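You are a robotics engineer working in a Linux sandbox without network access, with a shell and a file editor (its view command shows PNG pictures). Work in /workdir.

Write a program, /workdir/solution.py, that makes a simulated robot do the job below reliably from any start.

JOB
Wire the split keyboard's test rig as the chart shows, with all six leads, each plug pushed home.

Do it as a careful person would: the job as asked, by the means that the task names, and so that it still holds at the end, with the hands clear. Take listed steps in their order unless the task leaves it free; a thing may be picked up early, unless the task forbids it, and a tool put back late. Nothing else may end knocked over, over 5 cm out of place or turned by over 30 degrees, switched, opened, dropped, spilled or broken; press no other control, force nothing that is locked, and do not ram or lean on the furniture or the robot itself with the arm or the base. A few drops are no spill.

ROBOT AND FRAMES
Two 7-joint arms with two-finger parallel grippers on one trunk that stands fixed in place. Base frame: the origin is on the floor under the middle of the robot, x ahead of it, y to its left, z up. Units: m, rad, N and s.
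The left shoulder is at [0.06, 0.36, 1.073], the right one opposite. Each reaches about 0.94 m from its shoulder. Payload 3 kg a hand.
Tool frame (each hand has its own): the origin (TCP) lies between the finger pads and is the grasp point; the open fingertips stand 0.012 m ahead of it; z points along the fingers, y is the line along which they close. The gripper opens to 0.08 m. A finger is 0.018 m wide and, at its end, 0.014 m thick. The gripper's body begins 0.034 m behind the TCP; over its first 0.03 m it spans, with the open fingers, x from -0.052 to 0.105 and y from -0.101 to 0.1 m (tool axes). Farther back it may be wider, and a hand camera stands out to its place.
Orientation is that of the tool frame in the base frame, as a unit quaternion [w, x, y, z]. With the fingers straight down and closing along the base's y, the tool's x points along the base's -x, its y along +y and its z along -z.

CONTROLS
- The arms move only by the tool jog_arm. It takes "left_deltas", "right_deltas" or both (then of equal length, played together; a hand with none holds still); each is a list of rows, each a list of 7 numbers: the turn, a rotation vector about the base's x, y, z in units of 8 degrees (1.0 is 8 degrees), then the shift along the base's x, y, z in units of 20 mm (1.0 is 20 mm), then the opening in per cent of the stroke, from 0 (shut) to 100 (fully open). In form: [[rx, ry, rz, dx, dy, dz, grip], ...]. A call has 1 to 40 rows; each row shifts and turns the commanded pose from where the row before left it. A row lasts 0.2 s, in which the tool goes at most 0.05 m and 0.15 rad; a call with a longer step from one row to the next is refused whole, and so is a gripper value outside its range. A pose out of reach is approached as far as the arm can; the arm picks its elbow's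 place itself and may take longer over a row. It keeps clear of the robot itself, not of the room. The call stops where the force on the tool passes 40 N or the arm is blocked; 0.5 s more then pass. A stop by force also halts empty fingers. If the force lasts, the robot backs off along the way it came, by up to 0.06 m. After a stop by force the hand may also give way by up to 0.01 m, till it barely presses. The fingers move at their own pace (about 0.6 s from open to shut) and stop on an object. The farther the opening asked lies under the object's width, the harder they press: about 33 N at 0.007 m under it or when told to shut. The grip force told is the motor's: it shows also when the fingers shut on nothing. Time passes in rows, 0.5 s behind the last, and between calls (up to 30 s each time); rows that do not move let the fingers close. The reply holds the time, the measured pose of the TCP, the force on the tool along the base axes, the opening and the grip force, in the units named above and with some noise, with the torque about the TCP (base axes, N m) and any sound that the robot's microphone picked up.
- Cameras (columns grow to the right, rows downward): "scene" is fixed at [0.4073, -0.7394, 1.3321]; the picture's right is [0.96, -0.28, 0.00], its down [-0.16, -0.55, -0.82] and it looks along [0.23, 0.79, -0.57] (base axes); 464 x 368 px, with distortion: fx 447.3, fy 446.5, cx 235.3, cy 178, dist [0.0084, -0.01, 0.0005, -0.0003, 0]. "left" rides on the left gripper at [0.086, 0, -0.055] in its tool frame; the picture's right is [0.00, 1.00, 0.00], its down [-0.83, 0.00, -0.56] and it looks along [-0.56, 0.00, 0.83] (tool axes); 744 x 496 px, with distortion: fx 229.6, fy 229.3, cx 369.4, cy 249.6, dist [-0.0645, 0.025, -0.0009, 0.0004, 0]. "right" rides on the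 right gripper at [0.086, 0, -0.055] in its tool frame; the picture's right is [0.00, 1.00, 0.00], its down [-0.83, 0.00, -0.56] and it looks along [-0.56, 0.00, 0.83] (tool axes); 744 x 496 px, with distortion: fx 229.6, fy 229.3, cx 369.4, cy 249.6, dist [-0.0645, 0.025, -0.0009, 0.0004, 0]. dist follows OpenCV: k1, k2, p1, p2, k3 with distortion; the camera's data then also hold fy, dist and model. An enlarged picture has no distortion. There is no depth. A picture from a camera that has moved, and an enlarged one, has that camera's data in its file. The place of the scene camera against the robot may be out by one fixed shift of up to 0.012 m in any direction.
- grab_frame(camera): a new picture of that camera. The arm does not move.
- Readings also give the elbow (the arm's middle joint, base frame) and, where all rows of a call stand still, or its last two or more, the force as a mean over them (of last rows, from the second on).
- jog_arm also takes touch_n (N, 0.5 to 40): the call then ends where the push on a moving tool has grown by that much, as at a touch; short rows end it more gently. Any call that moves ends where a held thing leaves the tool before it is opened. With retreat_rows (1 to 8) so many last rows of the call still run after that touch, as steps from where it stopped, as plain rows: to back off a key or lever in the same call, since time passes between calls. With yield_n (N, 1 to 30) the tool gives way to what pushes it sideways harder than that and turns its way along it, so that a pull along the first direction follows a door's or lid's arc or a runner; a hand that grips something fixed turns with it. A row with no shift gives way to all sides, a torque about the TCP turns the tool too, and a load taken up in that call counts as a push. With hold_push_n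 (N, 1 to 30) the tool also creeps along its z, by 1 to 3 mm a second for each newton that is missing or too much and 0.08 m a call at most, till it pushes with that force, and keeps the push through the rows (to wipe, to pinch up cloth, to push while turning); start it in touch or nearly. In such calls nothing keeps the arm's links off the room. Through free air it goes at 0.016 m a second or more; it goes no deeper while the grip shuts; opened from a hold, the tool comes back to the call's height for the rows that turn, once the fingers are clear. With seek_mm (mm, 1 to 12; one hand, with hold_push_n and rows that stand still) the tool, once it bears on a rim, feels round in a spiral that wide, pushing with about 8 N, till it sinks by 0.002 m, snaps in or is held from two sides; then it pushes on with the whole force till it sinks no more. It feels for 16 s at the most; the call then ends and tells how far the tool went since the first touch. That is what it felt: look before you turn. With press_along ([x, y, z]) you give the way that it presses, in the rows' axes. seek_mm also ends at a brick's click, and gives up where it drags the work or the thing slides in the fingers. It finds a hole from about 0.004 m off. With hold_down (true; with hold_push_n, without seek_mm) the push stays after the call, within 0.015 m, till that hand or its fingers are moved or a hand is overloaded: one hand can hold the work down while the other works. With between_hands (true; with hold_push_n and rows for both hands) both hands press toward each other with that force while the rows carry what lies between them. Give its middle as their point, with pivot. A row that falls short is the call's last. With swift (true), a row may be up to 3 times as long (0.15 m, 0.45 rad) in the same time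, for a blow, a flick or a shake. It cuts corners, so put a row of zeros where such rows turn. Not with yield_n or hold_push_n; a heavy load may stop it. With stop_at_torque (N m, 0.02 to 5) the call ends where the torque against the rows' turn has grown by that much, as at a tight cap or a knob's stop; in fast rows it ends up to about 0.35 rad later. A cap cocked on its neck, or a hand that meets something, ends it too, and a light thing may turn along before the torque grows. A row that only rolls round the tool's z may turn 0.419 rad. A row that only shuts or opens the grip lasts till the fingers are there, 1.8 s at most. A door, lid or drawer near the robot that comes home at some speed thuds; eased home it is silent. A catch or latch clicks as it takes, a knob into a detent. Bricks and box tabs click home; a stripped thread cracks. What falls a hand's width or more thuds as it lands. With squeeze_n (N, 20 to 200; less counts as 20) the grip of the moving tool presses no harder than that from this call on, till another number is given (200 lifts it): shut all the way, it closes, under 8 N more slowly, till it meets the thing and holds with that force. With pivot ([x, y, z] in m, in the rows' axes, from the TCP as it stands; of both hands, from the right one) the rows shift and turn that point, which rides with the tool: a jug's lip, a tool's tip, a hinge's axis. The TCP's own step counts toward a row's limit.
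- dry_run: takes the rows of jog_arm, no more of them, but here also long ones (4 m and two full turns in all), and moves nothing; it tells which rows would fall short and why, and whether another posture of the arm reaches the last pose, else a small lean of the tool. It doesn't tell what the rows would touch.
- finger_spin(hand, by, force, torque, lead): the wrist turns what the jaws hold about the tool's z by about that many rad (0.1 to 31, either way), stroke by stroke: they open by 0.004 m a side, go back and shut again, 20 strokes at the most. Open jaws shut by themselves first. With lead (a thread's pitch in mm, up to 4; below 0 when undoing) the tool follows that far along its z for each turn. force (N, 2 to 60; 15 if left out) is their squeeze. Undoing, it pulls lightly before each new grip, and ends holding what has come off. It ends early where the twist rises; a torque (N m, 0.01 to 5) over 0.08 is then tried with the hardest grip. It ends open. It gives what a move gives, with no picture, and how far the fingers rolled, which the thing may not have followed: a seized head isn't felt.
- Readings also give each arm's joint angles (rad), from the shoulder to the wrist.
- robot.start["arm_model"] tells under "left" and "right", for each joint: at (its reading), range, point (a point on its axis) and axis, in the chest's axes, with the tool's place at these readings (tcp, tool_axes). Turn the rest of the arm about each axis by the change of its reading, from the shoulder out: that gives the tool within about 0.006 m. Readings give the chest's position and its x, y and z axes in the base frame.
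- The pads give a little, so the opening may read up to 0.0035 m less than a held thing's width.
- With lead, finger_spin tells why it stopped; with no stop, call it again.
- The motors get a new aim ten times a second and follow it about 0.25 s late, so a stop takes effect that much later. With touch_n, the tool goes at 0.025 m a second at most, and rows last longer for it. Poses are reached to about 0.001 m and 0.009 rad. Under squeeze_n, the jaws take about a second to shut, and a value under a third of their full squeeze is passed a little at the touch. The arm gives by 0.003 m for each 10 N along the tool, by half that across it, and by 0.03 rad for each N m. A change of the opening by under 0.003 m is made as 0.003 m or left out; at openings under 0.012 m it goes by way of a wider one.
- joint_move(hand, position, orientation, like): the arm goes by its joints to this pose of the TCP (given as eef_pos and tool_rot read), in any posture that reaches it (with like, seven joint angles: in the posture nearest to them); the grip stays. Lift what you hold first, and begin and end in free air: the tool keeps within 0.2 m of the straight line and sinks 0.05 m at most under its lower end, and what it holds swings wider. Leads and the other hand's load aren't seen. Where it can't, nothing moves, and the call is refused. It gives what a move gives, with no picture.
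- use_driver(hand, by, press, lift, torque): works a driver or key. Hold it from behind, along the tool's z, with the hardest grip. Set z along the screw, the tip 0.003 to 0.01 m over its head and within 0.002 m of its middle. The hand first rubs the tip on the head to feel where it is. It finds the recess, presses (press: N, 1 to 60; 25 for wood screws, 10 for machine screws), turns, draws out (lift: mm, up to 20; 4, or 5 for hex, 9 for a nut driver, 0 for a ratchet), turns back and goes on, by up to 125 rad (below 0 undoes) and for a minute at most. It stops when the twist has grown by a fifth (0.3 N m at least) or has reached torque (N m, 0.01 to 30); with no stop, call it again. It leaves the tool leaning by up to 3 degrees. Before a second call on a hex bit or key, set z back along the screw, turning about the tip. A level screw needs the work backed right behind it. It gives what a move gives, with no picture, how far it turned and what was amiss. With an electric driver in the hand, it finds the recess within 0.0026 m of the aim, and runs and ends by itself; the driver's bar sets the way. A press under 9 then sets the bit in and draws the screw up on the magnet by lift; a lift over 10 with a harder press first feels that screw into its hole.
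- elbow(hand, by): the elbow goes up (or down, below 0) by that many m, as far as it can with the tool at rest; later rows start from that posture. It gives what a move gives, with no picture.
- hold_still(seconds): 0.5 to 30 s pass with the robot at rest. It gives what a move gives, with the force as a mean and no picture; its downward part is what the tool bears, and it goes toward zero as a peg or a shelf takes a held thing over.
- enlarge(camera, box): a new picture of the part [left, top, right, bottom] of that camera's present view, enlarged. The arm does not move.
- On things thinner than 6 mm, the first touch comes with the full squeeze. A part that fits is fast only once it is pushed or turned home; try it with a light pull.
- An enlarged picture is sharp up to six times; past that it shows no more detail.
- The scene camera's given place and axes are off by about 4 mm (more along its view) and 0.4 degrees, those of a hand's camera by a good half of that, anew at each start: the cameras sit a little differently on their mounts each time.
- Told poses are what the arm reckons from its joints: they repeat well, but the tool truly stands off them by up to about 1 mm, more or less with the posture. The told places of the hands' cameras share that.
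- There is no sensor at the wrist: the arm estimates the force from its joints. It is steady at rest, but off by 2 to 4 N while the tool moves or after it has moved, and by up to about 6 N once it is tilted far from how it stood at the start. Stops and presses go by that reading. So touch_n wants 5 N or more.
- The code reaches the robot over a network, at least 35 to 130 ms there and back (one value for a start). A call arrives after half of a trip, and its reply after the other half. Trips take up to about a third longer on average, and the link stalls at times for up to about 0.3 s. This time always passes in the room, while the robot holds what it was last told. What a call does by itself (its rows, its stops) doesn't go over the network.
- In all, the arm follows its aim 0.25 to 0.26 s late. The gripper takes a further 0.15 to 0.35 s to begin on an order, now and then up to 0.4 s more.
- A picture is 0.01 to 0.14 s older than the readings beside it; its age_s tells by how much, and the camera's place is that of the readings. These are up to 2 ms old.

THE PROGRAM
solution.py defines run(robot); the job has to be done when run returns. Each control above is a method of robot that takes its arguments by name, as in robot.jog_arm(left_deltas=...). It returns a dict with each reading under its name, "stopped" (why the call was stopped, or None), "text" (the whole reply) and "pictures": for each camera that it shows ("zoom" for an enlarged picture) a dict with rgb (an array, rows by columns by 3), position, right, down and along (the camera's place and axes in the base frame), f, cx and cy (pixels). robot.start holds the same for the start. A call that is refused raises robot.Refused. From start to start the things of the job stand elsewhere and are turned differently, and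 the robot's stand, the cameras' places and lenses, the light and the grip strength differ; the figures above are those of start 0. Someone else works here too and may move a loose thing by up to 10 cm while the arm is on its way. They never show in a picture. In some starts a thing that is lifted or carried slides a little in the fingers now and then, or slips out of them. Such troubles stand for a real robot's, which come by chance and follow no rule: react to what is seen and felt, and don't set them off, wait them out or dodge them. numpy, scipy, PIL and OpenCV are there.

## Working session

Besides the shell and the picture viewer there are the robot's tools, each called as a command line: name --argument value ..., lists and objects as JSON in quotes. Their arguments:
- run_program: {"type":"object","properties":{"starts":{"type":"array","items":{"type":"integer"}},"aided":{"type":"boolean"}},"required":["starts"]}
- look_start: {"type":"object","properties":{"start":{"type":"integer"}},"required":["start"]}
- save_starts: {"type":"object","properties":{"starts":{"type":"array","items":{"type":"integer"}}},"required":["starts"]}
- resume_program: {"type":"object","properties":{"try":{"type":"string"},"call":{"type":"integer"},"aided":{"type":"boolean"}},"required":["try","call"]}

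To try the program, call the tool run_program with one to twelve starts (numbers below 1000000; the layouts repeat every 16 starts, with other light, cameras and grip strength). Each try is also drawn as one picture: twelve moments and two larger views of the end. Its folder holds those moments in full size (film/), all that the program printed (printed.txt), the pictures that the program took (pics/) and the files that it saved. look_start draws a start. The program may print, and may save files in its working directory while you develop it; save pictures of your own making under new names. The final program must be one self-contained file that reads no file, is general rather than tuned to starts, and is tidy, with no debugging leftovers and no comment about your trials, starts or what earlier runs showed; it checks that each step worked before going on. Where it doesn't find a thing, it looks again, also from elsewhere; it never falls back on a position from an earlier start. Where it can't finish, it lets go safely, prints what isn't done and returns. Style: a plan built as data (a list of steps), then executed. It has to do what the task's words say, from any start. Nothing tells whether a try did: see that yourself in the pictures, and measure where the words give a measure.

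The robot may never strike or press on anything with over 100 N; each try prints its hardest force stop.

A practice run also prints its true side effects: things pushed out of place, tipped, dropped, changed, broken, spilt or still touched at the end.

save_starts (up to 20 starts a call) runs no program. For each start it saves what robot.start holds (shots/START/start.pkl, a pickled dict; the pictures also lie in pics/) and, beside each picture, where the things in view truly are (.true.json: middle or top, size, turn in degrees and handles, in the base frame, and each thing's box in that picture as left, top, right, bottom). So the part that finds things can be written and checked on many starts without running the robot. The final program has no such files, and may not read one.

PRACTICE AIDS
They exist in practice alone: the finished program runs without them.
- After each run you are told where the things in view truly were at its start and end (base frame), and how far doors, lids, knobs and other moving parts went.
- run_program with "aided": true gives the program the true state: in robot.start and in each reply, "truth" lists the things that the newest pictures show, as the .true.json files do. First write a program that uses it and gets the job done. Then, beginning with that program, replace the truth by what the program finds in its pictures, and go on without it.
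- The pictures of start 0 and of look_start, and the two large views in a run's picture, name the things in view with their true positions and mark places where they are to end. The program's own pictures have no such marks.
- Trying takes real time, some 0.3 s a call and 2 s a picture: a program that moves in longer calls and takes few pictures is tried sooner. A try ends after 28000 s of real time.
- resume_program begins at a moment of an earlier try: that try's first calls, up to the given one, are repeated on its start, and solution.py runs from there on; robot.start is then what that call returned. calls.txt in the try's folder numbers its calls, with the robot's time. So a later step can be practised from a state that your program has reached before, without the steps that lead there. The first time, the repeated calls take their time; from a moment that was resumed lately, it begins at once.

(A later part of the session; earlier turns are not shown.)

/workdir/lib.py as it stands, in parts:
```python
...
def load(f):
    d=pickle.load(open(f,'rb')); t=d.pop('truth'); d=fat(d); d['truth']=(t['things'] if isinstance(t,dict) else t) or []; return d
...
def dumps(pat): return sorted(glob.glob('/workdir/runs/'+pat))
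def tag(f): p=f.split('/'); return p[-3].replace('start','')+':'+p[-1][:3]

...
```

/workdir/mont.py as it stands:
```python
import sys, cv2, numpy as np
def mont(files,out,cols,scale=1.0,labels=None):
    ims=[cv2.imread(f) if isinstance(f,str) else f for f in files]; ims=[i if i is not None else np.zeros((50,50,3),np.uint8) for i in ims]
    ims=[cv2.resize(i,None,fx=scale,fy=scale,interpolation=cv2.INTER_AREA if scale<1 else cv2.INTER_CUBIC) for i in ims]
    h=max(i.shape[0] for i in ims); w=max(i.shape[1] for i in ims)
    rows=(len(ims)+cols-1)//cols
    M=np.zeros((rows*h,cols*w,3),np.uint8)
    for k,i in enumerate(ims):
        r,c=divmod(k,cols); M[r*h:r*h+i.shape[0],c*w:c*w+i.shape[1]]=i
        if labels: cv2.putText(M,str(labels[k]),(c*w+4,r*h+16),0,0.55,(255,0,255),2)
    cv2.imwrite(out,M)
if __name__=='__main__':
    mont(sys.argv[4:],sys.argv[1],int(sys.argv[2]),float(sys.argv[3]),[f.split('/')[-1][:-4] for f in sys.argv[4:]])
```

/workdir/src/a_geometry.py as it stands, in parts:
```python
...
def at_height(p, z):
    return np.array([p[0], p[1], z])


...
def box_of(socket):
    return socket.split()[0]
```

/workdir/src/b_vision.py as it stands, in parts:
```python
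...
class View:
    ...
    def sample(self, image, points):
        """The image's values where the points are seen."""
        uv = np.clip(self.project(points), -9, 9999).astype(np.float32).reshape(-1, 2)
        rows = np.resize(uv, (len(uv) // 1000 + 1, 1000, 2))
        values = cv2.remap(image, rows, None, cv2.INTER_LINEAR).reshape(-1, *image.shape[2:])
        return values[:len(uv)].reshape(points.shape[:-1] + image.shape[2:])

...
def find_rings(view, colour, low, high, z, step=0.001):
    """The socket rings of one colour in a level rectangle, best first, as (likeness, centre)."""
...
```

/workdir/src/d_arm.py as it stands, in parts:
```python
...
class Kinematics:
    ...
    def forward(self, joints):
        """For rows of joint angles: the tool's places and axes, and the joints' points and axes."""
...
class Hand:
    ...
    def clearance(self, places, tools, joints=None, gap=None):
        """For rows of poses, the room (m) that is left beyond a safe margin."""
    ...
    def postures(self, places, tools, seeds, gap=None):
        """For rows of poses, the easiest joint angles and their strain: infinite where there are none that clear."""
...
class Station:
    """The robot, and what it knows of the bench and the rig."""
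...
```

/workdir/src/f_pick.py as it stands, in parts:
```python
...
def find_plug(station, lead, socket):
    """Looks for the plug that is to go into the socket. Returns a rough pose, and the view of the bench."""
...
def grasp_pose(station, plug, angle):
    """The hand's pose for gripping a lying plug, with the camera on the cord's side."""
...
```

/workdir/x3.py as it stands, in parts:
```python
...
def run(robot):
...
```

View /workdir/view/a.png

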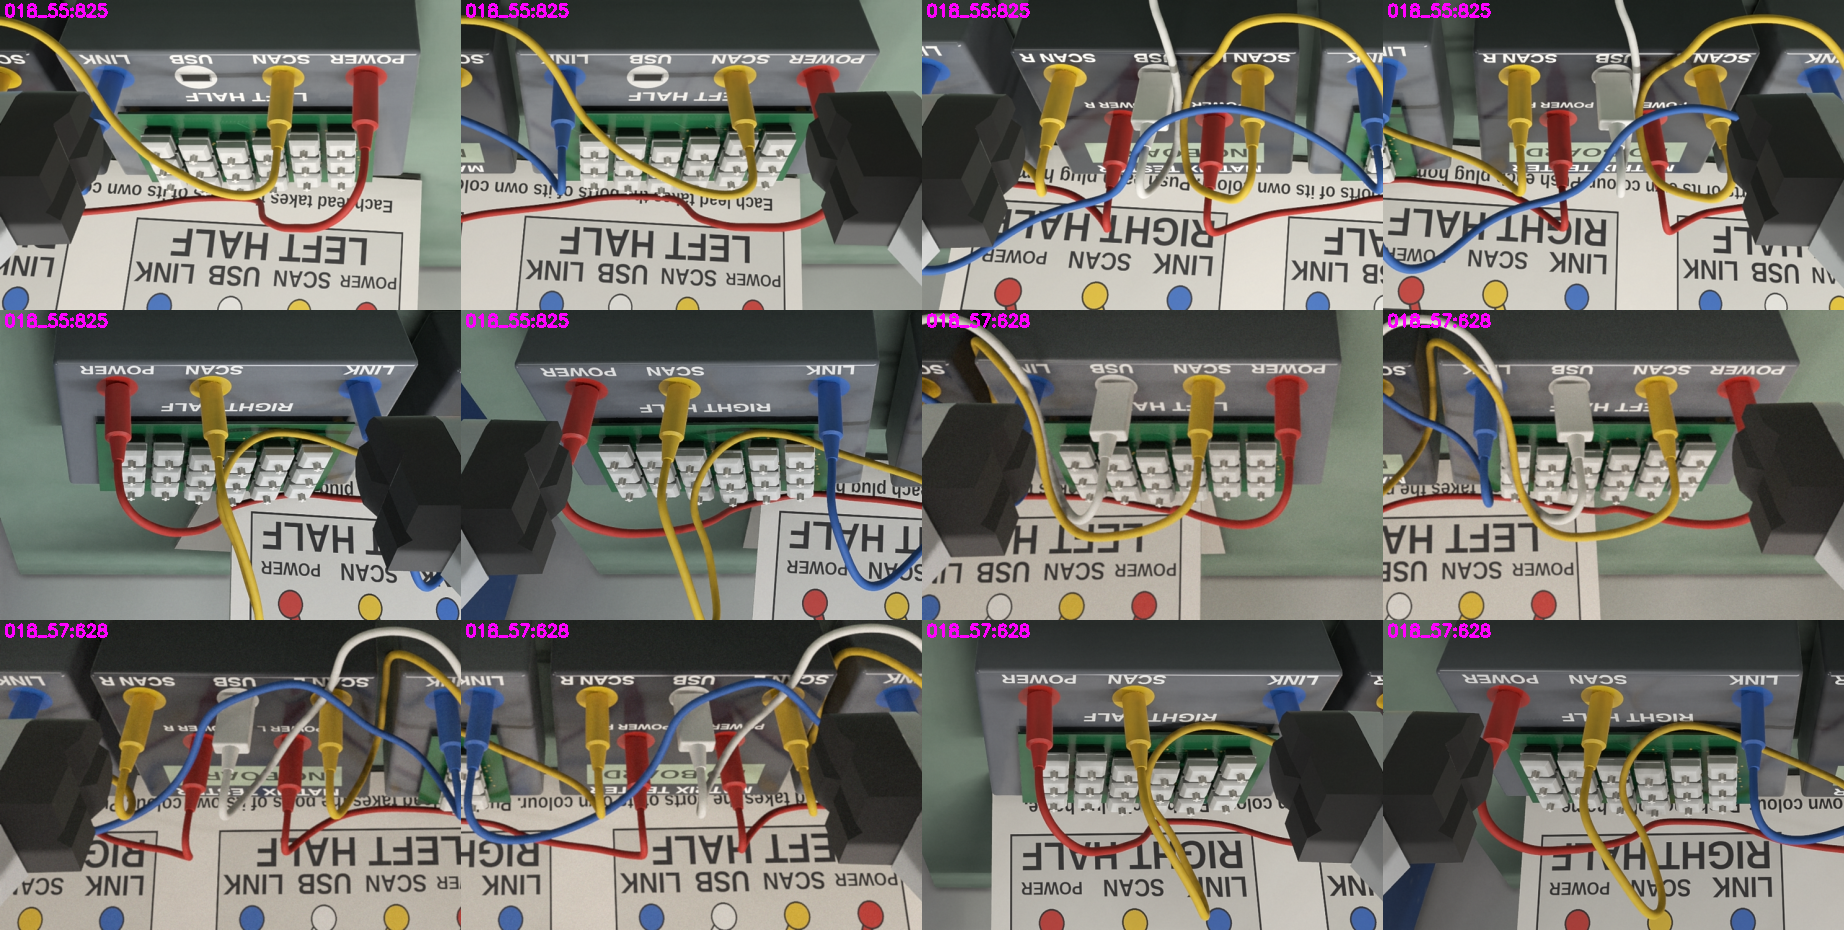

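```bash
cd /workdir && cat > t30.py <<'P'
from lib import *
import sys
for f in dumps(sys.argv[1]+'/dump/*inspect*'):
    d=load(f); st=d['after'][0]; o=[]
    for colour,names in SOCKETS.items():
        for n in names:
            k=('left','tester','right').index(box_of(n)); V=d['views'][2*k:2*k+2]
            P=st.sockets[n]+np.outer(np.linspace(0.008,0.022,8),Z)
            o.append('%s%s %s'%(colour[0],'' if n in st.filled else '(EMPTY)','/'.join('%.1f'%v.sample(v.colour(colour),P).mean() for v in V)))
    print(tag(f),' '.join(o))
P
python t30.py '018_*'
```

```text
018_50:744 r 1.0/1.0 r 1.0/1.0 r(EMPTY) 0.0/0.0 r 1.0/1.0 y 1.0/1.0 y 0.6/0.9 y 1.0/1.0 y 1.0/1.0 w 0.3/0.1 w 0.3/0.2 b 0.4/1.0 b 0.0/1.0
018_55:825 r 1.0/0.1 r 1.0/1.0 r 1.0/1.0 r 1.0/1.0 y 1.0/1.0 y 0.7/0.8 y 1.0/1.0 y 1.0/1.0 w(EMPTY) 0.5/0.5 w 0.7/0.6 b 0.5/0.9 b 0.6/1.0
018_56:617 r 1.0/1.0 r 1.0/1.0 r 1.0/0.6 r 1.0/1.0 y 1.0/1.0 y 0.8/1.0 y 1.0/1.0 y 1.0/1.0 w 0.9/0.8 w 0.7/0.7 b 0.6/1.0 b 0.4/1.0
018_57:628 r 1.0/0.4 r 1.0/0.8 r 1.0/0.9 r 1.0/1.0 y 1.0/1.0 y 1.0/1.0 y 1.0/1.0 y 1.0/1.0 w 1.0/1.0 w 0.9/0.8 b 0.0/1.0 b 0.0/1.0
```

```bash
cd /workdir && cat > t30.py <<'P'
from lib import *
import sys
for f in dumps(sys.argv[1]+'/dump/*inspect*'):
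    d=load(f); st=d['after'][0]; o=[]
    for colour,names in SOCKETS.items():
        for n in names:
            k=('left','tester','right').index(box_of(n)); V=d['views'][2*k:2*k+2]; m=st.sockets[n]
            P=m+np.outer(np.linspace(0.008,0.022,8),Z)
            R=[find_rings(v,colour,m-0.022,m+0.022,m[2],0.0005) for v in V]
            o.append('%s%s %s'%(colour[0],'' if n in st.filled else '(EMPTY)','/'.join('%.2f'%r[0][0] if r else '-' for r in R)))
    print(tag(f),' '.join(o))
P
python t30.py '018_*'
```

```text
018_50:744 r 0.80/0.78 r 0.79/- r(EMPTY) -/- r 0.78/0.76 y 0.85/0.84 y 0.81/- y 0.82/0.85 y 0.83/0.83 w -/- w -/- b -/- b -/0.85
018_55:825 r 0.83/0.82 r -/- r -/0.79 r 0.78/0.75 y 0.87/0.87 y 0.85/0.84 y 0.84/0.86 y 0.84/0.83 w(EMPTY) 0.83/0.84 w -/- b 0.81/- b 0.82/0.83
018_56:617 r 0.81/0.79 r 0.79/- r -/- r 0.78/0.78 y 0.86/0.86 y -/- y 0.85/0.86 y 0.84/0.85 w -/- w -/- b 0.85/0.85 b 0.82/0.80
018_57:628 r 0.80/0.78 r -/- r -/0.80 r 0.78/0.77 y 0.85/0.85 y -/- y 0.84/0.85 y 0.85/0.84 w -/- w -/- b -/- b -/0.85
```

```bash
cd /workdir && cat >> lib.py <<'P'

def offline(run,dump):
    class Rob: pass
    r=Rob(); r.start=pickle.load(open('/workdir/shots/%s/start.pkl'%run.split('start')[1],'rb'))
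    d=load('/workdir/runs/%s/dump/%s.pkl'%(run,dump)); h=d['after'][0]
    S=load(sorted(f for f in glob.glob('/workdir/runs/%s/dump/*find_plug.pkl'%run) if f.split('/')[-1]<=dump+'z')[-1])['after'][0]
    st=Station(r); st.sockets,st.filled,st.top=S.sockets,S.filled,S.top
    if hasattr(h,'readings'): st.readings=h.readings
    return st,d
P
cat > t31.py <<'P'
from lib import *
st,d=offline('018_start50','287_examine'); h=st.hands['left']; plug=d['result'][0]
print(h.place,h.joints)
for ang in (62,65,68):
    place,axes=grasp_pose(st,plug,ang)
    for dz in (0,0.06,0.09,0.16,0.24):
        print(ang,dz,[ (lambda j,s:(j[0].round(2).tolist(),s.round(2)))(*h.postures((place+dz*Z)[None],axes[None],UPRIGHT,g)) for g in (None,)])
P
python t31.py
```

```text
[0.6317 0.1646 0.834 ] [ 1.234  0.895 -0.984  1.871  0.785  0.981  1.977]
62 0 [([0.12, 1.1, 0.53, 1.27, -0.75, 1.38, -3.41], array([0.48]))]
62 0.06 [([0.07, 1.0, 0.6, 1.31, -0.74, 1.46, -3.41], array([0.55]))]
62 0.09 [([0.05, 0.96, 0.64, 1.32, -0.74, 1.5, -3.42], array([0.59]))]
62 0.16 [([-0.01, 0.89, 0.74, 1.3, -0.75, 1.62, -3.43], array([0.73]))]
62 0.24 [([0.03, 0.79, 0.71, 1.23, -0.67, 1.74, -3.5], array([0.94]))]
65 0 [([0.08, 1.07, 0.54, 1.33, -0.74, 1.31, -3.4], array([0.47]))]
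65 0.06 [([0.04, 0.97, 0.61, 1.37, -0.73, 1.38, -3.41], array([0.54]))]
65 0.09 [([0.01, 0.93, 0.65, 1.38, -0.73, 1.43, -3.41], array([0.59]))]
65 0.16 [([-0.05, 0.86, 0.76, 1.36, -0.73, 1.55, -3.43], array([0.73]))]
65 0.24 [([-0.1, 0.83, 0.9, 1.28, -0.76, 1.72, -3.44], array([0.93]))]
68 0 [([0.05, 1.04, 0.55, 1.39, -0.74, 1.23, -3.39], array([0.46]))]
68 0.06 [([-0.0, 0.95, 0.62, 1.43, -0.73, 1.31, -3.4], array([0.54]))]
68 0.09 [([-0.03, 0.91, 0.67, 1.44, -0.72, 1.36, -3.41], array([0.59]))]
68 0.16 [([-0.09, 0.84, 0.78, 1.42, -0.72, 1.48, -3.42], array([0.73]))]
68 0.24 [([-0.15, 0.8, 0.92, 1.34, -0.74, 1.65, -3.44], array([0.94]))]
```

```bash
cd /workdir && cat >> t31.py <<'P'
print(h.kinematics.range)
place,axes=grasp_pose(st,plug,62); place=place+0.06*Z; self=h
start, start_axes = self.place, self.axes
for rise in (0, 0.07, 0.15):
    height = max(start[2], place[2]) + rise
    begin, end = (at_height(start, height), at_height(place, height)) if rise else (start, place)
    (first,), (first_strain,) = self.postures(begin[None], start_axes[None], [self.joints])
    (last,), (last_strain,) = self.postures(end[None], axes[None], UPRIGHT)
    path = np.linspace(first if rise else self.joints, last, 17)[1:]
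    places, tools = self.kinematics.forward(path)[:2]
    print(rise,first,first_strain,last_strain,self.clearance(places, tools, path).round(3),places[7])
P
python t31.py | tail -11; grep -A3 "> 287 examine" runs/018_start50/log.txt | cut -c1-150
```

```text
68 0.24 [([-0.15, 0.8, 0.92, 1.34, -0.74, 1.65, -3.44], array([0.94]))]
[[-2.8623  2.8623]
 [-1.7279  1.7279]
 [-2.8623  2.8623]
 [ 0.1047  3.0369]
 [-2.8623  2.8623]
 [-0.576   3.1241]
 [-3.6477  2.0769]]
0 [ 1.3398  1.0649 -1.1478  1.8499  0.9884  1.1113  1.8784] 0.624779071381607 0.5496251984051749 [ 0.049  0.018 -0.007 -0.027 -0.038 -0.04  -0.04  -0.054 -0.065 -0.069 -0.061 -0.047 -0.023  0.003  0.032  0.047] [0.5561 0.1267 0.7091]
0.07 [ 1.4102  1.0201 -1.2907  1.8484  0.9364  1.2335  1.8839] 0.6953017916975218 0.7060666843291079 [ 0.063  0.057  0.021 -0.01  -0.023 -0.024 -0.03  -0.048 -0.063 -0.061 -0.045 -0.019  0.021  0.052  0.075  0.077] [0.5291 0.1523 0.7262]
0.15 [ 1.4616  0.9915 -1.446   1.7983  0.8844  1.3878  1.8887] 0.7753748516484319 0.9058675248656844 [ 0.11   0.073  0.076  0.04   0.023  0.024  0.012 -0.005 -0.021 -0.018  0.002  0.033  0.075  0.096  0.108  0.138] [0.5366 0.152  0.773 ]
  > 287 examine [left <red [0.6577 0.1102 0.7445] az120 p0.0 r0 q1.00>] -> [<red [0.659  0.1093 0.7464] az117 p1.0 r0 q0.80> .] cpu 1.4
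  > 287 elbow_room [. <red [0.659  0.1093 0.7464] az117 p1.0 r0 q0.80> 0.7385] -> 0.0275 cpu 0.0
  !! close_on the left arm has no clear way
  > 287 close_on [left <red [0.659  0.1093 0.7464] az117 p1.0 r0 q0.80> [0.6628 0.1019 0.754 ] M 0.0300 [0.0092 0.0126]] -> None cpu 0.1
```

```bash
cd /workdir && cat > t32.py <<'P'
from lib import *
import re,sys
start=pickle.load(open('/workdir/shots/50/start.pkl','rb')); K={h[0]:Kinematics(start,h) for h in HANDS}
res=[]
for f in sorted(sum((glob.glob('runs/%s/log.txt'%a) for a in sys.argv[1:]),[])):
    R=f.split('/')[1]
    g=glob.glob('runs/%s/dump/*_survey.pkl'%R)
    if not g: continue
    S=load(g[0])['after'][0].sockets; q={}; cur=None; pairs={}
    for c,a,b in CHART: pairs[a]=b; pairs[b]=a
    done=set()
    for l in open(f):
        m=re.match(r'== \d+ plug_in \[\. \w+ (.*)\]',l)
        if m: cur=m[1]
        if re.search(r'> \d+ (seat|push_home) .*-> True',l): done.add(cur)
        m=re.match(r'(\d+) t\d+ (\w+) (\w) \d+ .* gap (\S+) .* q \[([^]]*)\]',l)
        if m:
            j=np.array(m[5].split(),float)
            if m[3] in q and cur and pairs[cur] in done and cur not in done and float(m[4])<0.017:
                P=K[m[3]].forward(np.linspace(q[m[3]],j,20) if m[2]=='joint' else j[None])[0]
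                res.append((np.linalg.norm(P-S[pairs[cur]]-0.037*Z,axis=1).max().round(3),R,m[1],m[2],cur,P[:,2].max().round(2)))
            q[m[3]]=j
res.sort(reverse=True); print(len(res))
for r in res[:14]: print(*r)
P
python t32.py '013_*' '016_*' '018_*'
```

```text
1498
0.303 013_start50 399 joint right POWER 0.84
0.301 016_start54 87 jog_a left POWER 0.75
0.301 013_start50 398 joint right POWER 0.85
0.301 013_start50 354 joint right POWER 0.85
0.295 018_start56 100 jog_a left POWER 0.75
0.295 016_start56 80 jog_a left POWER 0.75
0.291 016_start56 82 joint left POWER 0.88
0.289 013_start50 104 joint left POWER 0.85
0.287 018_start56 220 joint right POWER 0.88
0.281 018_start57 96 jog_a left POWER 0.76
0.281 013_start50 311 joint right POWER 0.85
0.28 013_start44 76 jog_a left POWER 0.76
0.277 018_start56 218 jog_a right POWER 0.75
0.277 016_start63 187 joint right POWER 0.88
```

```bash
cd /workdir && wc -l src/*.py && cat build.sh && cat src/a_geometry.py src/b_vision.py
```

```text
   58 src/a_geometry.py
  182 src/b_vision.py
  199 src/c_plugs.py
  332 src/d_arm.py
   58 src/e_survey.py
  331 src/f_pick.py
  199 src/g_insert.py
   52 src/h_plan.py
 1411 total
#!/bin/bash
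# build.sh [dev] [extra file]
cd /workdir
python - "$@" <<'P'
import sys,glob
s='\n\n\n'.join(open(f).read().strip('\n') for f in sorted(glob.glob('src/[a-h]_*.py')))+'\n'
if len(sys.argv)>1:
    s+=open('devwrap.py').read()
    for f in sys.argv[2:]: s+='\n'+open(f).read()
compile(s,'solution.py','exec'); open('solution.py','w').write(s); print(len(s.split('\n')),'lines')
P
"""Wires the split keyboard's test rig: six leads, twelve plugs, each pushed home."""
from collections import namedtuple
from dataclasses import dataclass
from functools import lru_cache

import cv2
import numpy as np
from scipy.optimize import least_squares
from scipy.spatial import ConvexHull
from scipy.spatial.transform import Rotation

X, Y, Z = np.eye(3)
HANDS = ("left", "right")
SIDE = {"left": 1, "right": -1}


# ---------------------------------------------------------------- geometry

def unit(v):
    return v / np.linalg.norm(v, axis=-1, keepdims=True)


def turn(axis, degrees):
    return Rotation.from_rotvec(np.radians(degrees) * axis).as_matrix()


def turn_between(a, b):
    """The rotation vector that takes attitude a to attitude b."""
    return Rotation.from_matrix(b @ np.swapaxes(a, -1, -2)).as_rotvec()


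def attitude(azimuth, tilt, roll=0.0):
    """Fingers down, rolled about themselves, then tilted towards the azimuth (degrees)."""
    return turn(Z, azimuth) @ turn(Y, -tilt) @ turn(Z, roll) @ np.diag([-1.0, 1.0, -1.0])


def heading(v):
    return np.degrees(np.arctan2(v[1], v[0]))


def at_height(p, z):
    return np.array([p[0], p[1], z])


# ---------------------------------------------------------------- the rig

SOCKETS = {   # by ring colour, from left to right
    "red": ("left POWER", "tester POWER L", "tester POWER R", "right POWER"),
    "yellow": ("left SCAN", "tester SCAN L", "tester SCAN R", "right SCAN"),
    "white": ("left USB", "tester USB"),
    "blue": ("left LINK", "right LINK"),
}
FRONT_ROW = ("left POWER", "left SCAN", "left USB", "left LINK", "tester SCAN L", "tester USB",
             "tester SCAN R", "right LINK", "right SCAN", "right POWER")


def box_of(socket):
    return socket.split()[0]
# ---------------------------------------------------------------- pictures

MAT_TINT = np.array([0.885, 1.0, 0.935], np.float32)   # the bench mat under white light
RING_RADIUS = 0.0096
RING_LOOK = {   # the mix of channels that sets a ring off from its box, and its hole's half sizes
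    "red": ((1, -1, 0), (0.0036, 0.0036)),
    "yellow": ((0.5, 0.5, -1), (0.0022, 0.0022)),
    "blue": ((-1, 0, 1), (0.0022, 0.0022)),
    "white": ((0.33, 0.33, 0.33), (0.0026, 0.0064)),
}
CIRCLE = np.array([[np.cos(a), np.sin(a), 0] for a in np.arange(24) * np.pi / 12])


def ramp(value, low, high):
    return np.clip((value - low) / (high - low), 0, 1)


class View:
    """A hand camera's picture, with the camera's place and with colours relative to the mat."""

    def __init__(self, picture, hand, tool_axes, mount=np.zeros(6), mat=None):
        self.hand, self.tool_axes, self.rgb = hand, tool_axes, picture["rgb"]
        self.told_place = np.array(picture["position"], float)
        self.told_axes = np.array([picture[k] for k in ("right", "down", "along")], float).T
        self.focal = np.array([picture["f"], picture.get("fy", picture["f"])], float)
        self.centre = np.array([picture["cx"], picture["cy"]], float)
        dist = picture.get("dist")
        self.dist = np.zeros(5) if dist is None else np.array(dist, float)
        self.mat, self.maps = mat, {}
        self.hidden = []    # sets of points whose hulls block the view
        self.remount(mount)

    def remount(self, mount):
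        """Corrects the camera's place by a shift and a turn, both in tool axes."""
        self.place = self.told_place + self.tool_axes @ mount[:3]
        self.axes = Rotation.from_rotvec(self.tool_axes @ mount[3:]).as_matrix() @ self.told_axes

    def project(self, points):
        p = (np.asarray(points) - self.place) @ self.axes
        depth = np.maximum(p[..., 2], 1e-3)
        x, y = p[..., 0] / depth, p[..., 1] / depth
        k1, k2, p1, p2, k3 = self.dist
        r = np.minimum(x * x + y * y, 9.0)
        gain = 1 + r * (k1 + r * (k2 + r * k3))
        bent = np.stack([x * gain + 2 * p1 * x * y + p2 * (r + 2 * x * x),
                         y * gain + p1 * (r + 2 * y * y) + 2 * p2 * x * y], -1)
        return self.centre + self.focal * bent

    def shows(self, points, border=0):
        uv = self.project(points)
        return ((uv >= border) & (uv <= np.array(self.rgb.shape[1::-1]) - 1 - border)).all(-1)

    def sample(self, image, points):
        """The image's values where the points are seen."""
        uv = np.clip(self.project(points), -9, 9999).astype(np.float32).reshape(-1, 2)
        rows = np.resize(uv, (len(uv) // 1000 + 1, 1000, 2))
        values = cv2.remap(image, rows, None, cv2.INTER_LINEAR).reshape(-1, *image.shape[2:])
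        return values[:len(uv)].reshape(points.shape[:-1] + image.shape[2:])

    def balanced(self):
        """The picture without its colour cast, and with the shadows on the mat evened out."""
        if "balanced" not in self.maps:
            rgb = cv2.GaussianBlur((self.rgb / self.mat).astype(np.float32), (0, 0), 0.4 + self.focal[0] / 1200)
            level = rgb[::4, ::4, 1]
            bare = ((np.ptp(rgb[::4, ::4], axis=-1) < 0.07 * level) & (abs(level - 0.85) < 0.4)).astype(np.float32)
            total, share = (cv2.GaussianBlur(part, (0, 0), self.focal[0] / 90) + 0.05 for part in (level * bare, bare))
            self.maps["balanced"] = rgb * MAT_TINT / cv2.resize(total / share, rgb.shape[1::-1])[..., None]
        return self.maps["balanced"]

    def tint(self, name):
        """For each pixel, how far it leans towards that lead's colour, and its brightness on a log scale."""
        if ("tint", name) not in self.maps:
            r, g, b = np.moveaxis(self.balanced(), -1, 0)
            level = np.maximum(np.maximum(r, g), b) + 0.25
            if name == "red":
                lean = r - g - 0.6 * np.maximum(g - b, 0)
            elif name == "yellow":
                lean = 1.3 * (np.minimum(r, g) - b)
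            elif name == "blue":
                lean = b - (r + g) / 2 - 0.05 * level
            else:
                cast = np.maximum(np.ptp([r, g, b], axis=0) - 0.1 * level, 0) + 3 * np.maximum(g - (r + b) / 2, 0)
                lean = level * (0.12 + 0.4 * np.log(level)) - cast
            self.maps["tint", name] = np.dstack([lean / level, np.log(level - 0.15)]).astype(np.float32)
        return self.maps["tint", name]

    def colour(self, name):
        """For each pixel, from 0 to 1, how much it has that lead's colour."""
        if name not in self.maps:
            self.maps[name] = ramp(self.tint(name)[..., 0], 0.06, 0.28)
            for points in self.hidden:
                cv2.fillConvexPoly(self.maps[name], cv2.convexHull(self.project(points).astype(np.int32)), 0)
        return self.maps[name]


def level_grid(low, high, z, step):
    xs, ys = np.arange(low[0], high[0], step), np.arange(low[1], high[1], step)
    return np.stack(np.meshgrid(xs, ys, [z], indexing="ij"), -1)[:, :, 0]


def mat_colour(view, low, high, z):
    """The colour that most of that part of the bench has."""
    grid = level_grid(low, high, z, 0.004)
    return np.median(view.sample(view.rgb, grid)[view.shows(grid)], axis=0)


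def find_rings(view, colour, low, high, z, step=0.001):
    """The socket rings of one colour in a level rectangle, best first, as (likeness, centre)."""
    grid = level_grid(low, high, z, step)
    rgb = view.sample(view.balanced(), grid)
    weights, hole = RING_LOOK[colour]
    tint = rgb @ np.array(weights, np.float32)
    reach = int(0.0125 / step)
    x, y = np.mgrid[-reach:reach + 1, -reach:reach + 1] * step
    radius = np.hypot(x, y)
    slot = np.maximum(abs(x) - hole[0], abs(y) - hole[1]) if hole[0] != hole[1] else radius - hole[0]
    drop = 0.6 if colour == "white" else 1    # the box is grey, and lighter than the hole
    model = (1 - drop * ramp(radius - RING_RADIUS, -0.001, 0.001)) * ramp(slot, -0.001, 0.001)
    likeness = np.nan_to_num(cv2.matchTemplate(tint, model.astype(np.float32), cv2.TM_CCOEFF_NORMED))
    peaks = (likeness > 0.72) & (likeness == cv2.dilate(likeness, np.ones((reach, reach), np.uint8)))
    found = []
    for i, j in zip(*np.nonzero(peaks[1:-1, 1:-1])):
        patch = likeness[i:i + 3, j:j + 3].astype(float)
        shift = [(a - c) / (2 * (a - 2 * b + c) - 1e-9) for a, b, c in (patch[:, 1], patch[1])]
        centre = grid[i + 1 + reach, j + 1 + reach] + step * np.array(shift + [0])
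        rim, around = centre + 0.0078 * CIRCLE, centre + 0.0122 * CIRCLE
        unbroken = np.sort(view.sample(view.colour(colour), rim))[1] > 0.4
        contrast = np.median(view.sample(view.balanced(), rim).max(-1)) \
            - 1.2 * np.median(view.sample(view.balanced(), around)[:, 1])
        if unbroken and contrast > 0:
            found.append((patch[1, 1], centre))
    return sorted(found, key=lambda ring: -ring[0])


def adjust(sightings, sockets, top):
    """Fits the sockets' places, their height and both cameras' mounts to (view, socket, pixel) sightings."""
    names = list(sockets)
    views = list({id(view): view for view, _, _ in sightings}.values())
    seen = [([names.index(name) for v, name, _ in sightings if v is view],
             np.array([uv for v, _, uv in sightings if v is view])) for view in views]

    def unpack(x):
        places = np.c_[x[13:].reshape(-1, 2), np.full(len(names), x[12])]
        return dict(zip(HANDS, x[:12].reshape(2, 6))), places

    def misfit(x):
        mounts, places = unpack(x)
        parts = [x[:12] / np.tile([0.003] * 3 + [0.005] * 3, 2), [(x[12] - top) / 0.01]]
        for view, (index, pixels) in zip(views, seen):
            view.remount(mounts[view.hand])
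            parts.append((view.project(places[index]) - pixels).ravel() / 0.5)
        return np.concatenate(parts)

    guess = np.r_[np.zeros(12), top, np.array([sockets[name][:2] for name in names]).ravel()]
    best = least_squares(misfit, guess, loss="soft_l1", x_scale=0.001, max_nfev=25)
    error = np.median(np.abs(misfit(best.x)[13:])) * 0.5
    mounts, places = unpack(best.x)
    return mounts, dict(zip(names, places)), error


def identify(views, low, high, top):
    """Names the rings that the views agree on. Returns the sockets and their sightings, or None."""
    sockets, sightings = {}, []
    for colour, names in SOCKETS.items():
        groups = []
        for view in views:
            for likeness, centre in find_rings(view, colour, low, high, top):
                group = next((g for g in groups if np.linalg.norm(g[0][2] - centre) < 0.014), None)
                if group is None:
                    groups.append(group := [])
                group.append((likeness, view, centre))
        groups = sorted((g for g in groups if len(g) > 1), key=lambda g: -sum(r[0] for r in g))[:len(names)]
        if len(groups) < len(names):
            return None
        for name, group in zip(names, sorted(groups, key=lambda g: -g[0][2][1])):
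            sockets[name] = np.median([centre for _, _, centre in group], axis=0)
            sightings += [(view, name, view.project(centre)) for _, view, centre in group]
    row = np.array([sockets[name] for name in FRONT_ROW])
    in_order = np.all(np.diff(row[:, 1]) < -0.025) and np.ptp(row[:, 0]) < 0.06
    return (sockets, sightings) if in_order else None
```

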